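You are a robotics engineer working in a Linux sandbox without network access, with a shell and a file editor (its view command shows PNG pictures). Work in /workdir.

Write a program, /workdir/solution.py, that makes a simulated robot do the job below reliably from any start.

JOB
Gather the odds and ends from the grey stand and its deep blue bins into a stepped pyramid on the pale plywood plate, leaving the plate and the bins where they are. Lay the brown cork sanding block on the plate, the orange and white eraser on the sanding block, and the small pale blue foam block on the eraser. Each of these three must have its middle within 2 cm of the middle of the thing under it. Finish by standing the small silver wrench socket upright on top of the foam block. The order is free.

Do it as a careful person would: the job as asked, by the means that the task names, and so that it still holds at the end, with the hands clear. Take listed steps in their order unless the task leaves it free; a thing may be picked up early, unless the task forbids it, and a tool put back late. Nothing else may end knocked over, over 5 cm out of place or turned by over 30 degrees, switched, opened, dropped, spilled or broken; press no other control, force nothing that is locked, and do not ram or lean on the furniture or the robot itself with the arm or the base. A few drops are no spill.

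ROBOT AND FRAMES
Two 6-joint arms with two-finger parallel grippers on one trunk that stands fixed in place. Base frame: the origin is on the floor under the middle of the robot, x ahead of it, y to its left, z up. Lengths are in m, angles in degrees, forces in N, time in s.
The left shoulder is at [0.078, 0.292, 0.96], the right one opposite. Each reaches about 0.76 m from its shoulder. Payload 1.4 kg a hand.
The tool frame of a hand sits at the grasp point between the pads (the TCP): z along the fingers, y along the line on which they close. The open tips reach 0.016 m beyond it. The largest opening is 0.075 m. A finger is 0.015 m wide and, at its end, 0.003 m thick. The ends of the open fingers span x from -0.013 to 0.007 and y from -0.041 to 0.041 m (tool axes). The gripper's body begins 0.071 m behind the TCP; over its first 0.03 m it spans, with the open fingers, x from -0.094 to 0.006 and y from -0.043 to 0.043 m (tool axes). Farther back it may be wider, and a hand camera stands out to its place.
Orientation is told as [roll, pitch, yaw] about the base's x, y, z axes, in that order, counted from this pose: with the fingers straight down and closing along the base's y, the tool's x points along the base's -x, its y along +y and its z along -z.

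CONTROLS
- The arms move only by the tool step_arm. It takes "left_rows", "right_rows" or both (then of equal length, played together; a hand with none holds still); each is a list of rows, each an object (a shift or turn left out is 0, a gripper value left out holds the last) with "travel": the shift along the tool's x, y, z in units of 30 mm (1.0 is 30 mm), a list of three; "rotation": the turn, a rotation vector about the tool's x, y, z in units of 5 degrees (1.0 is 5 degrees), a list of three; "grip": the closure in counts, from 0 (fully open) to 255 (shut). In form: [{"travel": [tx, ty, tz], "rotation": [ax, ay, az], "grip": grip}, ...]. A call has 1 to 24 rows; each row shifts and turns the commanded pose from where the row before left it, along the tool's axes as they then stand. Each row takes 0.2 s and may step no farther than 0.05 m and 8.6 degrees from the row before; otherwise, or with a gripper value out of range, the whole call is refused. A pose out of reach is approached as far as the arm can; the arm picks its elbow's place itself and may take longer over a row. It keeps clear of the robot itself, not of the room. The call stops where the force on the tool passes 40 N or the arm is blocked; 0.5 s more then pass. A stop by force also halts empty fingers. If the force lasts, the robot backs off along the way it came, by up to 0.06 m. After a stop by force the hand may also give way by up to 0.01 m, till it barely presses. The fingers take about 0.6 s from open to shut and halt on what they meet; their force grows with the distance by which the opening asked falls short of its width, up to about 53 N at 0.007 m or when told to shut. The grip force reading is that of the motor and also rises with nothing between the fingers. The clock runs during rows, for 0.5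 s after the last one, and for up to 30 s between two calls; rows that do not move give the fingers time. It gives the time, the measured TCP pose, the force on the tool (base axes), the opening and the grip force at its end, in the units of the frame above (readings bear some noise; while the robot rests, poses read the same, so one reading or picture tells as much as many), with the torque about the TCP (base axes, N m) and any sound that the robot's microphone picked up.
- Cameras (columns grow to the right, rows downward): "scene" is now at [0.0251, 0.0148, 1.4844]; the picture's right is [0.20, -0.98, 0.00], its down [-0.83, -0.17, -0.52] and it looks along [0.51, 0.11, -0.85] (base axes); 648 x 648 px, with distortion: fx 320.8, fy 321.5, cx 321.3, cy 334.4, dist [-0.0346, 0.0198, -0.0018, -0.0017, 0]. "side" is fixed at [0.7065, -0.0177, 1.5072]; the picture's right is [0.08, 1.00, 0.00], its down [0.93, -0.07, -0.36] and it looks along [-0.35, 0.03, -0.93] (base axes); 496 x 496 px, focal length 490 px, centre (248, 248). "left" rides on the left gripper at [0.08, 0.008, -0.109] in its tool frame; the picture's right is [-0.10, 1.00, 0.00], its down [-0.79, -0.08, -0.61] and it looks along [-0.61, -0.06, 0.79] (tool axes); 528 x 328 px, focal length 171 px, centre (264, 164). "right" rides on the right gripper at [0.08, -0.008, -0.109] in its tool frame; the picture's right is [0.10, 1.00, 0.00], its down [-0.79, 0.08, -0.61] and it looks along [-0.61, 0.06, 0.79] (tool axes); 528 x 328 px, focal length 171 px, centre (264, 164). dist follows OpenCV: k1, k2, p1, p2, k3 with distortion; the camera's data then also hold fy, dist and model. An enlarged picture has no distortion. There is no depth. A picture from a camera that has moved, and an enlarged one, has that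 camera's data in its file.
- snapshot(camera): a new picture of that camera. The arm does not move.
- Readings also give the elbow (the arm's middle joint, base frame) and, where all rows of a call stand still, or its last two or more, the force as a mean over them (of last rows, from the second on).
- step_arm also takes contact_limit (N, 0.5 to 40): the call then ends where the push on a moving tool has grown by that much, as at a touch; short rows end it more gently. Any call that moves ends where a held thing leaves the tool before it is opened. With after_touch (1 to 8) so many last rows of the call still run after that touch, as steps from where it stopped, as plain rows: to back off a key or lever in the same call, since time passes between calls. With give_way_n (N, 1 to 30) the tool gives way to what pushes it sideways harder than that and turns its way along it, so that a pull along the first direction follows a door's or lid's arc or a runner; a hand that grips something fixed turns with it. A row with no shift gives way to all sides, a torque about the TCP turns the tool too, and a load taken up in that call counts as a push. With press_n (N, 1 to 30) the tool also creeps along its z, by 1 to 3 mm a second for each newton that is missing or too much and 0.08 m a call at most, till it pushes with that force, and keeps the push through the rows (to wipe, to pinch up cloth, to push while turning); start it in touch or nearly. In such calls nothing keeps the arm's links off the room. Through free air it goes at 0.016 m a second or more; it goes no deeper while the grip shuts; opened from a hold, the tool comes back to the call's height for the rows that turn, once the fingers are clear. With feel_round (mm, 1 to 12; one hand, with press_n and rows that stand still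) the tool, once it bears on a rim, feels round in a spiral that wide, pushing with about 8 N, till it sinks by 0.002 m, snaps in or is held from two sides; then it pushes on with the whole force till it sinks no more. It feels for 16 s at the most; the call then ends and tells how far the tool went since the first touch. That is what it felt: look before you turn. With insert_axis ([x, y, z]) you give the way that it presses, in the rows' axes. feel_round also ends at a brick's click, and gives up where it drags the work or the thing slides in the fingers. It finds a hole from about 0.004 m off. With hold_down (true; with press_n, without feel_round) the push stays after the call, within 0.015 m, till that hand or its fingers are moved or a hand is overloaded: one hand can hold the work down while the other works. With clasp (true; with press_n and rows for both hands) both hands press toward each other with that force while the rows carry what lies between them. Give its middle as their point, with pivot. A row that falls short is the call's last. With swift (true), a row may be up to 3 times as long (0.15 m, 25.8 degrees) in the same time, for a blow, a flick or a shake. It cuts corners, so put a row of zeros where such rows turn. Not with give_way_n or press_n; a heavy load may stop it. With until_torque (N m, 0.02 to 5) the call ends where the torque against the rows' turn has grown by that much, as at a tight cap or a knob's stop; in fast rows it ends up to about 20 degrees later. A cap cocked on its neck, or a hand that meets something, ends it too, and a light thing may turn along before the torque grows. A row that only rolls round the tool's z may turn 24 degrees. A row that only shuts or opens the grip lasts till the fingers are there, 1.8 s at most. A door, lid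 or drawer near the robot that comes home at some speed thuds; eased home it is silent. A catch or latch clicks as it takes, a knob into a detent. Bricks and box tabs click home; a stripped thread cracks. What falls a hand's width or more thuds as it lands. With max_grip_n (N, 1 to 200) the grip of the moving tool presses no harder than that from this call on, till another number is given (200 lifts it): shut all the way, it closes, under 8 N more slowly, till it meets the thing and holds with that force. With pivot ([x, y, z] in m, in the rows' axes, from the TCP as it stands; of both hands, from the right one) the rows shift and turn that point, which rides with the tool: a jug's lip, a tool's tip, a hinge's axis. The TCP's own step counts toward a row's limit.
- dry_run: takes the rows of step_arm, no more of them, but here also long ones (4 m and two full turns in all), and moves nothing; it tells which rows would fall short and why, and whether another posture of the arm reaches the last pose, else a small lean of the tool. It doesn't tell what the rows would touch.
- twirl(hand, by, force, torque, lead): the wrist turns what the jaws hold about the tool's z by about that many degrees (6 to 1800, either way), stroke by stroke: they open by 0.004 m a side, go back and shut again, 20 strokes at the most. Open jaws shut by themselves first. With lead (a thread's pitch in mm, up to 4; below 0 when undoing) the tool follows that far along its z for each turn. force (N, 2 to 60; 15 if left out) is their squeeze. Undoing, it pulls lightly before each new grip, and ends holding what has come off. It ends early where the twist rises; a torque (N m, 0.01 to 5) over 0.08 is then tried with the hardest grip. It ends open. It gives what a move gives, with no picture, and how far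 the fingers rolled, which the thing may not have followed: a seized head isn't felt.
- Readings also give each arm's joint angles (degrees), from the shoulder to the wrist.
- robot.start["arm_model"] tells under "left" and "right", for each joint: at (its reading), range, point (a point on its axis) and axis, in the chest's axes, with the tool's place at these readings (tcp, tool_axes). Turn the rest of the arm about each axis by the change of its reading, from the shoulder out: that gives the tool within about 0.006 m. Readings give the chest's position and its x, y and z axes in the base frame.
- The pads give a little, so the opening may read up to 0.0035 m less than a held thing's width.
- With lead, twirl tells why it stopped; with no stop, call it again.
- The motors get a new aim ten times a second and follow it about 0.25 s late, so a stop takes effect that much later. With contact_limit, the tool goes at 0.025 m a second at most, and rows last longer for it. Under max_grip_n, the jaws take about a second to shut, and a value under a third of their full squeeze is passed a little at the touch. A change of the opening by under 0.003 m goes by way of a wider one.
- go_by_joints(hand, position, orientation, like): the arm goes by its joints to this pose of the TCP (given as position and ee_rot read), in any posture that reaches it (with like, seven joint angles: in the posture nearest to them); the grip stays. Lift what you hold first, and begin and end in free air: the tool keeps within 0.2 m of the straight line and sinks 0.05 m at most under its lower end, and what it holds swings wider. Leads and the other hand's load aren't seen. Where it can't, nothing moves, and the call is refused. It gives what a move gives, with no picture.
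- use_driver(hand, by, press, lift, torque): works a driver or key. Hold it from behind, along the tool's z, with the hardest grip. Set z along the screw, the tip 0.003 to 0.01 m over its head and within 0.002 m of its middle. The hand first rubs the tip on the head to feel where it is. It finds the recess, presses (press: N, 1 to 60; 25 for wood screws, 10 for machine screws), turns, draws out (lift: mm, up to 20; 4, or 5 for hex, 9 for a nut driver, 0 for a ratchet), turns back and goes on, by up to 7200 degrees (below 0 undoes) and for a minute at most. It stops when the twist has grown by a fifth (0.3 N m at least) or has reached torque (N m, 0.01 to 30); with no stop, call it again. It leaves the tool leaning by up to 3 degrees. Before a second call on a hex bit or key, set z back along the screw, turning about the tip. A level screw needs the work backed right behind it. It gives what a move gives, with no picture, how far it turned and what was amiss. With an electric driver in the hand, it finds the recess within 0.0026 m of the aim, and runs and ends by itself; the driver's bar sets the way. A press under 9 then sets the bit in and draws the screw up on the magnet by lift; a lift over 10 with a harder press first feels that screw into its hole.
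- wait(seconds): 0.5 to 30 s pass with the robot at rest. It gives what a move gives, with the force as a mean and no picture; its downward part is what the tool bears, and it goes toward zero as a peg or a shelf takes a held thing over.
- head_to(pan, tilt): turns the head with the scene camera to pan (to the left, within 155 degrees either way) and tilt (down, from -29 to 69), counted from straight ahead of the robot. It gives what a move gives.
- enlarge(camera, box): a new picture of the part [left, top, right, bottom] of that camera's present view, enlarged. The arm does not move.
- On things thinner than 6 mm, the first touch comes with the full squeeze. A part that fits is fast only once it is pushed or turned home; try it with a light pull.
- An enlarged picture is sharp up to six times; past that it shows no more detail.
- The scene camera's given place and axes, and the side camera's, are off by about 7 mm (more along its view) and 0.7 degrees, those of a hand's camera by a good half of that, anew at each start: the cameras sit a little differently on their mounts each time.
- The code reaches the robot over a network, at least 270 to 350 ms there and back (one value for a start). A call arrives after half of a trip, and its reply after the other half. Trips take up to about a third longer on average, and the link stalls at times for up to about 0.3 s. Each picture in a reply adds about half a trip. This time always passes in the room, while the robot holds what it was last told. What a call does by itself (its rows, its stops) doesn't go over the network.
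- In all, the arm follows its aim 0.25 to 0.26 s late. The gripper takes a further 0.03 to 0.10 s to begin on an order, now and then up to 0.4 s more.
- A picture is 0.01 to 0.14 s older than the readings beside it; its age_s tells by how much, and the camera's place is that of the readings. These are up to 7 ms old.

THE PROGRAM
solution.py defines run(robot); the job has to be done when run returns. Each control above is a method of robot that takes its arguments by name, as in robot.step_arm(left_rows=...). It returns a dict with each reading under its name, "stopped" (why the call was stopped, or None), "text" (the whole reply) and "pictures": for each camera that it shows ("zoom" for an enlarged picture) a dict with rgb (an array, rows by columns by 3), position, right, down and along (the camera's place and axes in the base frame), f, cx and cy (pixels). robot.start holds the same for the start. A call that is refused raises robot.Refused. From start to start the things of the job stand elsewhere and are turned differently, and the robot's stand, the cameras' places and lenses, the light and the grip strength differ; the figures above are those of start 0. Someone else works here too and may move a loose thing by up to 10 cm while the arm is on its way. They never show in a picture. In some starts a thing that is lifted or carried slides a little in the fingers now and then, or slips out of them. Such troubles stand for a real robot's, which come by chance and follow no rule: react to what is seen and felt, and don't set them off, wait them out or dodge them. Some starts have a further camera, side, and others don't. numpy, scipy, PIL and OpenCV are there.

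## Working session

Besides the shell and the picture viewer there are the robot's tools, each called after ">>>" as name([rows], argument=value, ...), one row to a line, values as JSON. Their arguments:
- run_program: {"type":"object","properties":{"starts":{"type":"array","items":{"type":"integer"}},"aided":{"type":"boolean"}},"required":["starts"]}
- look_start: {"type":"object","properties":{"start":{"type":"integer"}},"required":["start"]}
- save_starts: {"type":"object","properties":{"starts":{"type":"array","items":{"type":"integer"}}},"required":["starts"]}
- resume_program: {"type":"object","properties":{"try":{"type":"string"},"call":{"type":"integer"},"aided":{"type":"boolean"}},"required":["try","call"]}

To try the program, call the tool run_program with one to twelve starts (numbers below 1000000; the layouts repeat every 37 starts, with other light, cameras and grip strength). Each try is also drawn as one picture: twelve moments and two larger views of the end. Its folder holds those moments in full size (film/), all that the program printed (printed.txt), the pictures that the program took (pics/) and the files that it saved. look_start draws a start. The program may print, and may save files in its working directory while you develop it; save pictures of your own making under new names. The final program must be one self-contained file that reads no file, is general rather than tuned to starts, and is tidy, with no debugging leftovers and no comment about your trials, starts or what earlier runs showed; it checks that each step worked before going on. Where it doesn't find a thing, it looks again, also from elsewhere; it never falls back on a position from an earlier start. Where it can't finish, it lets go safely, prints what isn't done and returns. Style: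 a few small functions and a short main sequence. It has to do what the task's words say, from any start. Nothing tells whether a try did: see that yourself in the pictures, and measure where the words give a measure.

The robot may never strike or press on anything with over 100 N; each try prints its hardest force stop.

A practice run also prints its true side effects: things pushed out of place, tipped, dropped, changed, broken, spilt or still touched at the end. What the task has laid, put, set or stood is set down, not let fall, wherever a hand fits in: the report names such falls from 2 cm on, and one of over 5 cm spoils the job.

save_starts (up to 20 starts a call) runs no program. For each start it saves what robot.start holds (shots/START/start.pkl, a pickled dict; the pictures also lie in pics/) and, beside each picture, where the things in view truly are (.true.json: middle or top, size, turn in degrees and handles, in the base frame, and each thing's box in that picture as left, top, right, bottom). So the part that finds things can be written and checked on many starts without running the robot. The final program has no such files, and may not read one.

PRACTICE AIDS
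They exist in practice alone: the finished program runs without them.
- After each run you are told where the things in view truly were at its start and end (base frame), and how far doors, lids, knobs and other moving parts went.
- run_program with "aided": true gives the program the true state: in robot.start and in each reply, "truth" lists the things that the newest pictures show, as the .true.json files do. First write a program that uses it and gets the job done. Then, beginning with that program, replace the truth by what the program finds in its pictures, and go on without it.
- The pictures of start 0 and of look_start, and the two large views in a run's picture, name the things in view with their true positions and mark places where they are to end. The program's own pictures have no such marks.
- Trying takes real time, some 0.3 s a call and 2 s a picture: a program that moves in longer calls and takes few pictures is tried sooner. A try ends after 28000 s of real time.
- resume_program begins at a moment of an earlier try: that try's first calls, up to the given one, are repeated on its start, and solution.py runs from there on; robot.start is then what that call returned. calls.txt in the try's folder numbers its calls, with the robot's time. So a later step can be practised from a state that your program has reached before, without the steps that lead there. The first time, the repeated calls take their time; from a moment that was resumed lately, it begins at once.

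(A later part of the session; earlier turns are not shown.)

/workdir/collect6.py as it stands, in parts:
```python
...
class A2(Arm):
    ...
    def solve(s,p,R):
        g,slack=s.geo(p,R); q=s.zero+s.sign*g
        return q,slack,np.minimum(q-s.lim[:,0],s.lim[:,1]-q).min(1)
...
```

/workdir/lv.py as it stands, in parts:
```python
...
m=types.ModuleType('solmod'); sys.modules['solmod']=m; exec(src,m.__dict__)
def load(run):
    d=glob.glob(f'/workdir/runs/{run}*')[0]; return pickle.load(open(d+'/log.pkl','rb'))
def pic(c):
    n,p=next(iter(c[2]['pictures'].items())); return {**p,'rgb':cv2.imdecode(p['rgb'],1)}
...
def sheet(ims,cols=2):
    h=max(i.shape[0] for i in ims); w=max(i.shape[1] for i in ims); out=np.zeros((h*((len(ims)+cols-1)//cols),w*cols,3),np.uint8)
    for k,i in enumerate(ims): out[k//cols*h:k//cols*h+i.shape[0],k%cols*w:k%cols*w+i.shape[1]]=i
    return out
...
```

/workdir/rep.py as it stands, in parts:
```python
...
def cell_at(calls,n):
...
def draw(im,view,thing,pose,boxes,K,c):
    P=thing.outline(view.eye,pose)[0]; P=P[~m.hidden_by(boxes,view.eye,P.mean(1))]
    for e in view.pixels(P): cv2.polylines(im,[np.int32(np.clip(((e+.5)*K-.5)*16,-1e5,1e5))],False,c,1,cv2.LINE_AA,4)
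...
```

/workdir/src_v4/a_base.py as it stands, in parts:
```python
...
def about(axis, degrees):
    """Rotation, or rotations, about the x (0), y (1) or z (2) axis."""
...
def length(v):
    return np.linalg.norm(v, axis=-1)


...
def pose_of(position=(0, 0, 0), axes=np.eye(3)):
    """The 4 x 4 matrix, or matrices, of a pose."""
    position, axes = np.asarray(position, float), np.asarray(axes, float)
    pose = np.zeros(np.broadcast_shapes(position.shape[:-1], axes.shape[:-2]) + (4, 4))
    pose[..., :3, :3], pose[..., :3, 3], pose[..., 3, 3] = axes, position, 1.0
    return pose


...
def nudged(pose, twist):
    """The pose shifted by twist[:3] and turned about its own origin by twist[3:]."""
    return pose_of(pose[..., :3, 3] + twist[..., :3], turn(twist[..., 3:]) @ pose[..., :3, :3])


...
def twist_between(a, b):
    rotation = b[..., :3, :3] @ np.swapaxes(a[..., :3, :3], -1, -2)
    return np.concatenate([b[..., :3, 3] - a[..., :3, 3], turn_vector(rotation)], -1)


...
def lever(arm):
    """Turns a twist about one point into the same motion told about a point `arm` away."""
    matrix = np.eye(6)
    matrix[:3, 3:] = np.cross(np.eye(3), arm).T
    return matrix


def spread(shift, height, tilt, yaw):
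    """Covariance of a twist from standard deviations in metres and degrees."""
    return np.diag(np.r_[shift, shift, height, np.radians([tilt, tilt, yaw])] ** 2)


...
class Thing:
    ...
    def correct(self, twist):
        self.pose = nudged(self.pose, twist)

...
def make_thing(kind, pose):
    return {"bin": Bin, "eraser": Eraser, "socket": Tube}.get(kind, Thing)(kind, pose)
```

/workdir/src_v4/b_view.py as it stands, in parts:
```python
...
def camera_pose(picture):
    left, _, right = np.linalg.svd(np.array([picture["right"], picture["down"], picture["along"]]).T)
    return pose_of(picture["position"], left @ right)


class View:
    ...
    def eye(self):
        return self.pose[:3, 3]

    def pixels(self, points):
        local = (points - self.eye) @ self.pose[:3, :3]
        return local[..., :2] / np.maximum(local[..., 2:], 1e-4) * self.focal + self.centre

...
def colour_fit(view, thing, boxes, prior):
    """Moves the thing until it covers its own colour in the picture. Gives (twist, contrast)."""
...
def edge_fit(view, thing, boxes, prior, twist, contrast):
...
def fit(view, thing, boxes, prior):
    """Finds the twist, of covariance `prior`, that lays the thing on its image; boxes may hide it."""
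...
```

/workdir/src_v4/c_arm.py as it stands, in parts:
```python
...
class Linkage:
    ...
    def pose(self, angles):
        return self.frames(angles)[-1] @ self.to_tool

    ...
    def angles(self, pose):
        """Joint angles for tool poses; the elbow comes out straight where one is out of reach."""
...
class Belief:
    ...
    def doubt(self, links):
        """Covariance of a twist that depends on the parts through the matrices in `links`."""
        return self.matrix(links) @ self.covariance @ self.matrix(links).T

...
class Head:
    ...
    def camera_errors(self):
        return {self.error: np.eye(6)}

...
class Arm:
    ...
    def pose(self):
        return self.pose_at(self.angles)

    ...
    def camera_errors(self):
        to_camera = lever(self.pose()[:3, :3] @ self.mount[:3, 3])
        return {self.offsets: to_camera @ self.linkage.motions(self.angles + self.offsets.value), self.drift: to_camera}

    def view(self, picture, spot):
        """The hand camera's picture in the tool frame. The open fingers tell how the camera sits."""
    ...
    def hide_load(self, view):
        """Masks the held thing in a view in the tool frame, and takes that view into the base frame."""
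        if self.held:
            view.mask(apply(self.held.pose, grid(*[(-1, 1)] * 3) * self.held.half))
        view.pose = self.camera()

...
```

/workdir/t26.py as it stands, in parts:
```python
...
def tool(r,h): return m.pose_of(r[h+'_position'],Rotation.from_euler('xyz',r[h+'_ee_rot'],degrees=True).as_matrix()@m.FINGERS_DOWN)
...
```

View /tmp/lv.png

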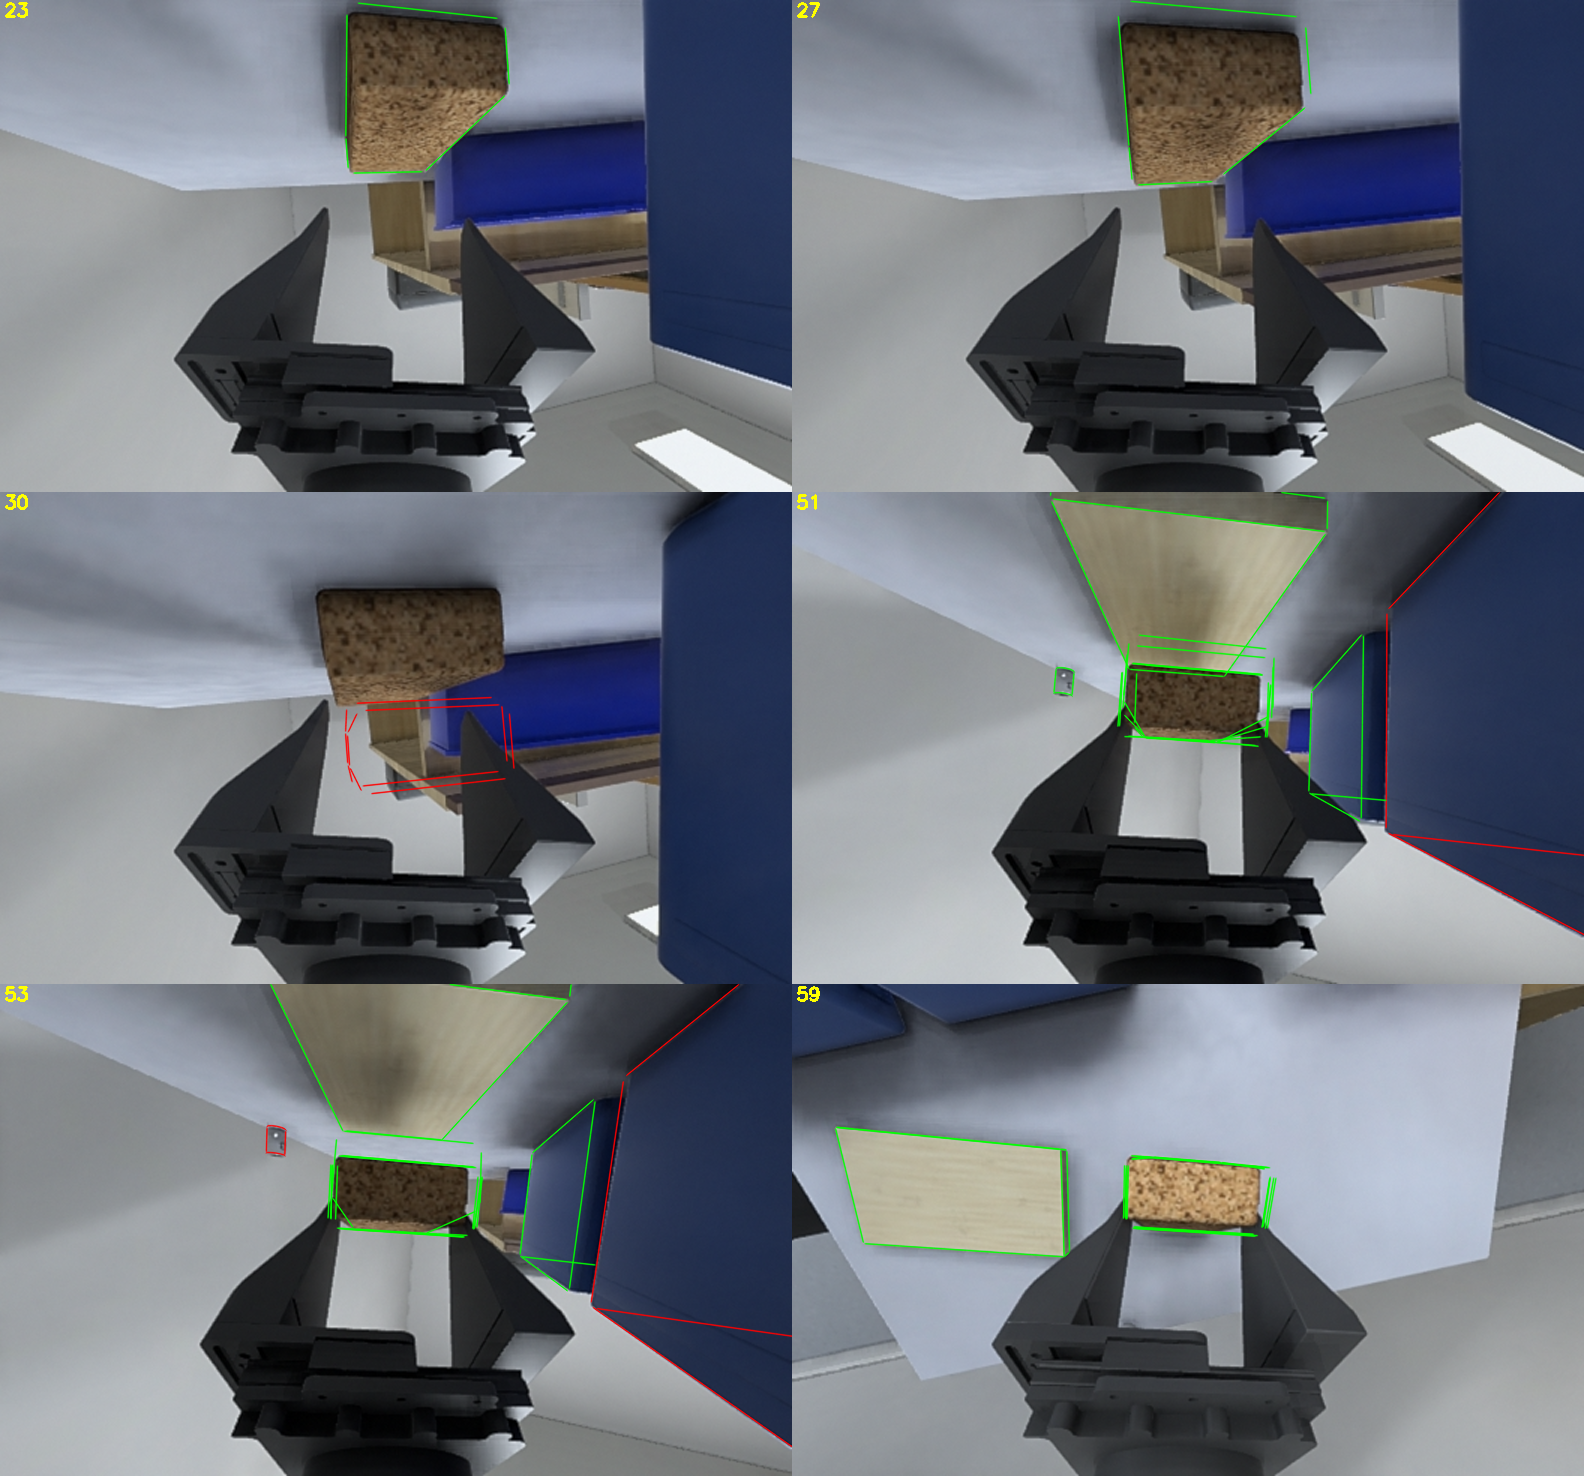

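```bash
cd /workdir && python t26.py 021_start35 18 49; cat > t33.py <<'EOF'
# how far the arm moved between the end of a move and the following picture
import sys,glob,pickle
from lv import *
from t26 import tool
np.set_printoptions(precision=1,suppress=True,linewidth=220)
alld=[]
for d in sorted(sum((glob.glob(f'runs/{r}*') for r in sys.argv[1:]),[])):
    calls,_=pickle.load(open(d+'/log.pkl','rb')); st=calls[0][2]
    mount={h:np.linalg.inv(tool(st,h))@m.camera_pose(st['pictures'][h]) for h in ('left','right')}; last=st
    for n,c in enumerate(calls):
        if c[0]=='step_arm': last=c[2]
        if c[0]=='snapshot':
            h=c[1]['camera']; P=m.camera_pose(c[2]['pictures'][h])@np.linalg.inv(mount[h]); e=(P-tool(last,h))[:3,3]*1000; alld.append(m.length(e))
            if m.length(e)>2: print(d[5:],n,h,e,'elbow',last[h+'_joint angles'][3],'age',c[2]['pictures'][h].get('age_s'))
print(len(alld),np.percentile(alld,[50,90,99,100]))
EOF
python t33.py 021 020 017
```

```text
18 r   5.5 da [ 28.03 105.03 -59.91 -53.50 -20.83] dq [ 27.99 103.95 -58.64 -53.01 -20.47] e [ 0.21  0.72 -0.45 -0.11 -0.23]
20 r   4.0 da [-1.37  5.09 -2.49 -7.63  4.88] dq [-0.85  4.61 -2.01 -7.73  4.32] e [-0.31  1.21 -0.93 -0.01  0.34]
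22 r   4.5 da [-2.49 -3.54  4.38  2.22  8.92] dq [-2.64 -1.14  4.02  1.65  9.14] e [-0.15 -1.19 -0.57  0.56  0.12]
24 r   2.3 da [ -0.21   7.24 -11.93   6.38   0.59] dq [ -0.22   7.54 -14.68   8.45   0.42] e [-0.14 -1.50  2.17 -1.51  0.29]
25 r   1.5 da [ 0.17 -2.81  2.41 -1.71  0.07] dq [-0.02 -3.26  5.26 -3.47  0.30] e [ 0.05 -1.04 -0.68  0.26  0.07]
26 r   1.8 da [ 0.75  5.62 -3.51 -1.05 -0.89] dq [ 0.64  2.97 -2.80 -0.93 -0.73] e [ 0.16  1.60 -1.39  0.14 -0.09]
28 r   2.0 da [ 0.34  2.34 -3.59  2.33 -0.14] dq [ 0.42  3.21 -4.94  2.90 -0.21] e [ 0.08  0.73 -0.04 -0.43 -0.02]
29 r   1.9 da [  0.06   9.24 -11.63   2.38   0.01] dq [  0.01  10.08 -10.48   2.58   0.14] e [ 0.13 -0.11 -1.19 -0.63 -0.15]
31 r   2.9 da [ -1.49 -19.85  20.66  -0.14   1.27] dq [ -1.24 -21.97  22.16  -3.01   0.85] e [-0.12  2.01 -2.69  2.24  0.28]
32 r   2.3 da [  3.07 -18.55  11.41  29.56   0.91] dq [  2.57 -15.66  10.99  30.93   1.06] e [ 0.38 -0.87 -2.27  0.87  0.13]
34 r   6.3 da [ -1.98  11.01  -2.75 -26.59  -3.83] dq [ -1.44   9.88  -5.61 -24.84  -3.38] e [-0.16  0.25  0.59 -0.88 -0.32]
36 r   3.6 da [ 1.13  6.23 -2.44 -3.91 -1.55] dq [ 0.66  4.78  0.02 -5.44 -1.09] e [ 0.30  1.71 -1.88  0.65 -0.79]
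38 r   1.9 da [ 0.38  2.12 -4.10  3.81 -0.85] dq [ 0.40  2.29 -4.07  3.55 -1.27] e [ 0.29  1.53 -1.91  0.91 -0.37]
39 r   1.7 da [ 0.44  5.61 -4.92 -1.34 -0.14] dq [ 0.41  6.47 -6.19 -0.56 -0.10] e [ 0.32  0.67 -0.64  0.12 -0.40]
41 r   1.9 da [ 0.27  1.81 -3.92  2.96 -0.26] dq [ 0.41  2.18 -5.04  3.40 -0.17] e [ 0.18  0.30  0.48 -0.31 -0.49]
42 r   1.5 da [-0.46 -1.77  1.24 -1.00 -0.03] dq [-0.16 -0.43  1.22 -0.50 -0.33] e [-0.12 -1.03  0.51 -0.81 -0.19]
43 r   2.1 da [ 0.24  9.00 -9.27  1.46  0.50] dq [ 0.05  6.16 -7.24 -0.10  0.20] e [ 0.07  1.80 -1.51  0.75  0.12]
45 r   2.1 da [ 0.26  3.50 -6.65  2.90 -0.48] dq [ 0.18  5.31 -6.37  4.29 -0.10] e [ 0.16 -0.01 -1.79 -0.64 -0.26]
46 r   1.7 da [-0.26 -2.52  2.55 -1.63  0.07] dq [-0.11 -2.52  0.95 -2.02 -0.13] e [ 0.01 -0.01 -0.19 -0.25 -0.07]
47 r   1.7 da [-0.02  1.25  0.63 -0.34  0.30] dq [ 0.01 -0.83  3.17 -2.08  0.22] e [-0.01  2.07 -2.74  1.49  0.01]
48 r G 1.6 da [ 0.00  0.00  0.00  0.00  0.00] dq [ 0.07  0.34 -0.63 -0.33  0.01] e [-0.08  1.72 -2.10  1.82  0.00]
49 r   2.9 da [ -1.58 -21.59  18.25   1.07   1.20] dq [ -1.47 -18.12  16.30   3.63   0.69] e [-0.19 -1.74 -0.16 -0.74  0.52]
017_start11 20 left [ 2.1 -0.8  2.8] elbow 35.9 age 0.051
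017_start11 26 right [-2.3 -1.9 -0.3] elbow 55.0 age 0.037
017_start11 42 right [-1.9 -0.9  0.5] elbow 94.7 age 0.05
017_start11 44 right [-2.0 -0.8  0.3] elbow 91.3 age 0.041
017_start11 49 right [-2.3 -0.9  0.4] elbow 91.0 age 0.026
017_start11 161 right [ 1.0 -1.7  0.1] elbow 35.4 age 0.047
017_start11 203 right [-1.4 -2.7 -0.6] elbow 105.9 age 0.036
017_start11 205 right [-1.7 -2.5 -0.4] elbow 106.9 age 0.027
017_start11 207 right [-2.0 -2.4 -0.5] elbow 103.4 age 0.035
017_start11 212 right [-1.6 -2.2 -0.7] elbow 106.2 age 0.032
017_start11 223 right [-2.2 -0.8  0.0] elbow 72.9 age 0.035
017_start11 226 right [-2.2 -0.7 -0.2] elbow 73.4 age 0.025
017_start11 231 right [-2.2 -0.9  0.1] elbow 72.8 age 0.05
017_start20 295 right [-1.6 -1.4  0.0] elbow 52.8 age 0.031
017_start20 535 right [-1.2 -1.6  0.2] elbow 52.6 age 0.034
017_start26 21 right [-0.1  2.5  0.9] elbow 78.0 age 0.098
017_start26 24 right [-0.1  2.4  1.0] elbow 75.2 age 0.085
017_start26 32 right [-0.5  2.2  1.3] elbow 78.1 age 0.097
020_start11 23 right [-2.4 -0.9  0.4] elbow 93.2 age 0.048
020_start31 100 right [ 1.9 -0.6  0.2] elbow 31.1 age 0.123
020_start32 100 right [ 1.5 -1.5 -0.2] elbow 46.4 age 0.039
020_start32 103 right [ 1.7 -1.3  0.2] elbow 40.2 age 0.049
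020_start32 106 right [ 1.8 -1.0 -0.3] elbow 37.4 age 0.045
020_start32 114 right [ 2.0 -1.4  0.1] elbow 97.9 age 0.04
020_start32 117 right [ 1.9 -0.7 -0.1] elbow 96.6 age 0.039
020_start32 121 right [ 1.7 -1.1 -0.1] elbow 95.6 age 0.017
021_start11 24 right [-2.2 -1.1  0.8] elbow 71.7 age 0.039
021_start11 26 right [-1.8 -1.3  0.7] elbow 72.9 age 0.042
021_start11 28 right [-2.2 -0.4  1.0] elbow 69.6 age 0.041
021_start11 33 right [-2.3 -0.9  0.8] elbow 70.9 age 0.036
021_start11 49 right [-2.3 -0.8  0.0] elbow 89.3 age 0.03
021_start11 53 right [-2.4 -0.6  0.4] elbow 87.6 age 0.035
021_start11 58 right [-2.0 -0.7 -0.0] elbow 87.8 age 0.02
021_start11 72 left [ 1.6 -0.9  2.5] elbow 33.4 age 0.032
021_start31 92 left [ 0.0 -2.1 -0.3] elbow 58.8 age 0.115
021_start35 23 right [ 1.2  0.5  2.5] elbow 48.2 age 0.044
021_start35 33 right [ 2.3  0.9  2.1] elbow 53.8 age 0.047
922 [ 0.7  1.5  2.7  3.6]
```

```bash
cd /workdir && cat > t34.py <<'EOF'
"""python t34.py RUN kind calls : true TCP (from a wide fit of the thing at its true pose) minus read and believed TCP"""
import sys
from rep import *
np.set_printoptions(precision=1,suppress=True,linewidth=220)
NM={'block':'sanding block','eraser':'eraser','foam':'foam offcut','socket':'wrench socket','plate':'plywood hatch blank'}
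calls,_=load(sys.argv[1]); kind=sys.argv[2]; ims=[]
for n in map(int,sys.argv[3:]):
    cell,arm=cell_at(calls,n); t=[t for c in calls[:n+1] for t in c[2].get('truth') or [] if t['name']==NM[kind]][-1]
    T=m.pose_of(t['centre'],m.about(2,t['yaw'])); v=arm.view(pic(calls[n]),T[:3,3]); arm.hide_load(v); best=None
    for dz in (-.03,-.015,0,.015):
      for dx in (-.015,0,.015):
        th=m.make_thing(kind,m.nudged(cell.things[kind].pose,np.r_[dx,0,dz,0,0,0]))
        for sd in (.01,.006,.004):
            f=m.fit(v,th,[],m.spread(sd,sd,2,3)); th.correct(f.twist)
        if best is None or f.strength+.3*f.contrast>best[0]: best=(f.strength+.3*f.contrast,th,f)
    th=best[1]; cam=T@np.linalg.inv(th.pose)@v.pose; tcp=cam@np.linalg.inv(arm.mount); rd=arm.linkage.pose(arm.angles)
    e=m.twist_between(rd,tcp); b=m.twist_between(rd,arm.pose()); 
    print(n,f'{best[2].strength:.2f}','q',arm.angles[1:4],'true-read',e[:3]*1000,np.degrees(e[3:]),'belief-read',b[:3]*1000,np.degrees(b[3:]),'thing belief err',(cell.things[kind].middle-T[:3,3])*1000,'offs',arm.offsets.value)
    im=cv2.resize(v.rgb[...,::-1].astype(np.uint8),None,fx=1.5,fy=1.5); draw(im,v,th,th.pose,[],1.5,(0,255,0)); ims.append(im)
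cv2.imwrite('/tmp/lv.png',sheet(ims,2))
EOF
python t34.py 021_start35 block 19 21 23 27 30 35 37 40 44
```

```text
19 0.73 q [-8.2 32.4 17.1] true-read [16.5 11.8 14.5] [  4.8   3.6 179.4] belief-read [0. 0. 0.] [0. 0. 0.] thing belief err [-6.1 -9.3 -0.1] offs [0. 0. 0. 0. 0. 0.]
21 0.73 q [-3.6 30.3  9.4] true-read [-5.7  7.4 15.3] [  4.9   3.9 179.7] belief-read [ 0.9  0.7 13.9] [ 0.6 -0.5 -0.6] thing belief err [-3.  -6.1 -0.1] offs [ 0.1 -1.7  1.   0.2 -0.4  0.7]
23 0.72 q [-4.7 34.4 11. ] true-read [26.  28.9 14.8] [  6.8   3.3 179.3] belief-read [-0.1  2.2 14.2] [ 1.2 -0.9 -0.3] thing belief err [-0.9 -4.  -0.1] offs [ 0.1 -2.1  2.  -1.   0.1  0.8]
27 0.72 q [ 2.5 22.2 15.1] true-read [ 5.9 13.3 14.3] [  7.    4.5 179.2] belief-read [-0.3  7.1 15.1] [ 1.4 -2.5 -0. ] thing belief err [ 3.6 -0.3 -0.1] offs [ 0.6 -2.8  4.3 -3.9 -0.4  0.5]
30 0.72 q [15.8  6.7 20.6] true-read [21.3  9.6 52.2] [ -14.3   -9.6 -178.4] belief-read [ 3.9  5.8 13.5] [ 1.5 -2.6 -0.1] thing belief err [ 4.7  1.1 -0.1] offs [ 0.4 -2.7  4.2 -4.1 -0.2  0.5]
35 0.74 q [-11.9  34.3  23.6] true-read [30.8 28.2 13.5] [  4.5   2.6 179.5] belief-read [ 1.9  6.3 14.4] [ 1.  -3.3 -0.5] thing belief err [10.2  0.9 -0. ] offs [ 0.7 -2.6  4.1 -4.5 -1.   0.5]
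37 0.69 q [-7.1 34.3 18.2] true-read [41.9 24.5 11.9] [  6.9   3.5 178.6] belief-read [ 1.5  7.2 13.8] [ 1.2 -3.2 -0.5] thing belief err [ 9.9  0.3 -0. ] offs [ 0.7 -2.6  4.2 -4.5 -1.1  0.8]
40 0.72 q [ 1.6 24.1 21.2] true-read [48.2 17.3 13. ] [  5.9   4.5 178.9] belief-read [ 3.4  6.8 13.2] [ 1.6 -3.5 -0.5] thing belief err [11.3  2.2 -0.1] offs [ 0.7 -2.7  4.6 -5.1 -0.9  0.8]
44 0.71 q [ 9.5 13.  24. ] true-read [49.6 11.1 14.8] [  6.1   4.6 179.3] belief-read [ 5.   7.4 12.8] [ 1.9 -3.6 -0.5] thing belief err [13.2  4.3 -0.1] offs [ 0.7 -2.4  4.1 -5.1 -0.8  0.9]
```

```bash
cd /workdir && sed -i "s/T=m.pose_of(t\['centre'\],m.about(2,t\['yaw'\]));/T=m.pose_of(t['centre'],m.about(2,t['yaw']+180*(np.cos(np.radians(t['yaw']-m.yaw_of(cell.things[kind].pose)))<0)));/" t34.py && python t34.py 021_start35 block 19 21 23 27 30 35 37 40 44
```

```text
19 0.73 q [-8.2 32.4 17.1] true-read [-7.3  3.2 14.5] [ 2.3 -3.1 -0.5] belief-read [0. 0. 0.] [0. 0. 0.] thing belief err [-6.1 -9.3 -0.1] offs [0. 0. 0. 0. 0. 0.]
21 0.73 q [-3.6 30.3  9.4] true-read [-9.9  4.6 15.3] [ 2.5 -3.1 -0.1] belief-read [ 0.9  0.7 13.9] [ 0.6 -0.5 -0.6] thing belief err [-3.  -6.1 -0.1] offs [ 0.1 -1.7  1.   0.2 -0.4  0.7]
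23 0.72 q [-4.7 34.4 11. ] true-read [-11.    5.5  14.8] [ 2.1 -4.4 -0.5] belief-read [-0.1  2.2 14.2] [ 1.2 -0.9 -0.3] thing belief err [-0.9 -4.  -0.1] offs [ 0.1 -2.1  2.  -1.   0.1  0.8]
27 0.72 q [ 2.5 22.2 15.1] true-read [-11.9   0.5  14.3] [ 2.9 -4.5 -0.6] belief-read [-0.3  7.1 15.1] [ 1.4 -2.5 -0. ] thing belief err [ 3.6 -0.3 -0.1] offs [ 0.6 -2.8  4.3 -3.9 -0.4  0.5]
30 0.72 q [15.8  6.7 20.6] true-read [ 7.7  9.8 52.2] [ 6.2 -9.1  0.7] belief-read [ 3.9  5.8 13.5] [ 1.5 -2.6 -0.1] thing belief err [ 4.7  1.1 -0.1] offs [ 0.4 -2.7  4.2 -4.1 -0.2  0.5]
35 0.74 q [-11.9  34.3  23.6] true-read [-8.2  5.6 13.5] [ 1.7 -2.8 -0.4] belief-read [ 1.9  6.3 14.4] [ 1.  -3.3 -0.5] thing belief err [10.2  0.9 -0. ] offs [ 0.7 -2.6  4.1 -4.5 -1.   0.5]
37 0.69 q [-7.1 34.3 18.2] true-read [-9.9  2.7 11.9] [ 2.2 -4.4 -1.2] belief-read [ 1.5  7.2 13.8] [ 1.2 -3.2 -0.5] thing belief err [ 9.9  0.3 -0. ] offs [ 0.7 -2.6  4.2 -4.5 -1.1  0.8]
40 0.72 q [ 1.6 24.1 21.2] true-read [-10.8   0.5  13. ] [ 2.9 -3.8 -0.9] belief-read [ 3.4  6.8 13.2] [ 1.6 -3.5 -0.5] thing belief err [11.3  2.2 -0.1] offs [ 0.7 -2.7  4.6 -5.1 -0.9  0.8]
44 0.71 q [ 9.5 13.  24. ] true-read [-16.2  -0.7  14.8] [ 3.  -3.9 -0.6] belief-read [ 5.   7.4 12.8] [ 1.9 -3.6 -0.5] thing belief err [13.2  4.3 -0.1] offs [ 0.7 -2.4  4.1 -5.1 -0.8  0.9]
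```

```bash
cd /workdir && cat > t35.py <<'EOF'
import sys
from rep import *
np.set_printoptions(precision=1,suppress=True,linewidth=220)
calls,_=load(sys.argv[1]); kind=sys.argv[2]; ims=[]
for n in map(int,sys.argv[3:]):
    cell,arm=cell_at(calls,n); th=cell.things[kind]; v=arm.view(pic(calls[n]),cell.things['plate'].middle); arm.hide_load(v)
    links = {part: -m.lever(th.middle - v.eye) @ link for part, link in arm.camera_errors().items()}; links[th]=np.eye(6)
    prior = cell.belief.doubt(links) + m.spread(0.0007, 0.0007, 0.3, 0.4); sd=np.sqrt(np.diag(prior)); print(n,'sd',sd[:3]*1000,np.degrees(sd[3:]),'mount',arm.mount_known,arm.mount[:3,3]*1000)
    K=5; im=cv2.resize(v.rgb[...,::-1].astype(np.uint8),None,fx=K,fy=K,interpolation=cv2.INTER_CUBIC)
    def show(l,f,p): print('   ',l,f.twist[:3]*1000,np.degrees(f.twist[3:]),f'{f.contrast:.2f} {f.strength:.2f} chi {f.twist@np.linalg.solve(prior,f.twist):.1f}')
    tw,c=m.colour_fit(v,th,[],prior); print('    colour',tw[:3]*1000,np.degrees(tw[3:]),c)
    f=m.fit(v,th,[],prior); show('fit',f,prior); draw(im,v,th,m.nudged(th.pose,f.twist),[],K,(0,255,0))
    g=f
    for _ in range(3): g=m.edge_fit(v,th,[],prior,g.twist,g.contrast); show('again',g,prior)
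    g=m.fit(v,th,[],prior*9); g=m.edge_fit(v,th,[],prior*9,g.twist,g.contrast); show('x3',g,prior); draw(im,v,th,m.nudged(th.pose,g.twist),[],K,(0,0,255))
    g=m.edge_fit(v,th,[],prior,g.twist,g.contrast); show('x3>1',g,prior)
    c0=np.int32(v.pixels(th.middle)*K).clip(350); ims.append(im[c0[1]-350:c0[1]+350,c0[0]-350:c0[0]+350])
cv2.imwrite('/tmp/lv.png',sheet(ims,2))
EOF
python t35.py 021_start35 block 19 21 23 27
```

```text
19 sd [8.1 9.9 8.2] [2.  1.6 2. ] mount True [  76.8   -8.6 -106.4]
    colour [  0.8   2.2 -13.2] [-1.2  0.3  0.8] 0.9812626252814036
    fit [  2.2   1.9 -14.3] [-0.7  0.6  0.9] 0.98 0.72 chi 5.4
    again [  2.2   1.9 -14.3] [-0.6  0.6  0.9] 0.98 0.72 chi 5.4
    again [  2.1   1.9 -14.3] [-0.6  0.6  0.9] 0.98 0.72 chi 5.3
    again [  2.2   1.9 -14.3] [-0.6  0.6  0.9] 0.98 0.72 chi 5.4
    x3 [  5.8   1.9 -14.9] [-2.   2.1  0.9] 0.96 0.72 chi 14.6
    x3>1 [  2.2   1.9 -14.3] [-0.6  0.6  0.9] 0.96 0.72 chi 5.4
21 sd [3.  1.9 2. ] [1.4 1.  1. ] mount True [  76.8   -8.6 -106.4]
    colour [ 2.6 -0.4 -1.6] [-1.1  0.2  0.4] 0.9587196552728245
    fit [ 3.  -0.4 -0.6] [-0.8  0.6 -0.6] 0.96 0.73 chi 2.3
    again [ 3.  -0.4 -0.6] [-0.8  0.5 -0.6] 0.96 0.73 chi 2.3
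    again [ 3.  -0.4 -0.7] [-0.8  0.6 -0.6] 0.96 0.73 chi 2.3
    again [ 3.  -0.4 -0.6] [-0.8  0.6 -0.6] 0.96 0.73 chi 2.3
    x3 [ 7.5 -0.6 -1. ] [-1.8  2.  -0.6] 0.95 0.73 chi 13.0
    x3>1 [ 3.  -0.4 -0.6] [-0.8  0.6 -0.6] 0.95 0.73 chi 2.4
23 sd [2.9 1.8 1.8] [1.2 0.9 0.8] mount True [  76.8   -8.6 -106.4]
    colour [ 7.9 -0.3 -1.9] [ 0.1  2.  -0.3] 0.9292529821395874
    fit [ 6.  -0.3 -1.8] [-0.3  2.1  0.2] 0.93 0.68 chi 8.8
    again [ 6.  -0.3 -1.8] [-0.3  2.1  0.2] 0.93 0.68 chi 8.7
    again [ 6.  -0.3 -1.8] [-0.2  2.1  0.2] 0.93 0.68 chi 8.7
    again [ 6.  -0.3 -1.8] [-0.3  2.1  0.2] 0.93 0.68 chi 8.7
    x3 [ 7.6 -0.2 -1.7] [-1.   3.3  0.3] 0.92 0.72 chi 19.5
    x3>1 [ 8.1 -0.3 -1.8] [-0.4  2.8  0.2] 0.92 0.68 chi 15.1
27 sd [2.4 2.4 2.3] [1.  0.7 0.7] mount True [  76.8   -8.6 -106.4]
    colour [0.7 5.2 0.5] [-0.6 -0.1  0.2] 0.8065584582882328
    fit [1.  5.2 0.3] [-0.2  0.3  0.1] 0.81 0.62 chi 5.3
    again [1.  5.2 0.3] [-0.2  0.3  0.1] 0.81 0.62 chi 5.3
    again [1.  5.2 0.3] [-0.2  0.3  0.1] 0.81 0.62 chi 5.3
    again [1.  5.2 0.3] [-0.2  0.3  0.1] 0.81 0.62 chi 5.3
    x3 [6.1 5.5 0.5] [-1.3  1.7  0.2] 0.91 0.72 chi 23.2
    x3>1 [4.5 5.3 0.2] [-0.5  0.7  0.3] 0.91 0.68 chi 11.1
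```

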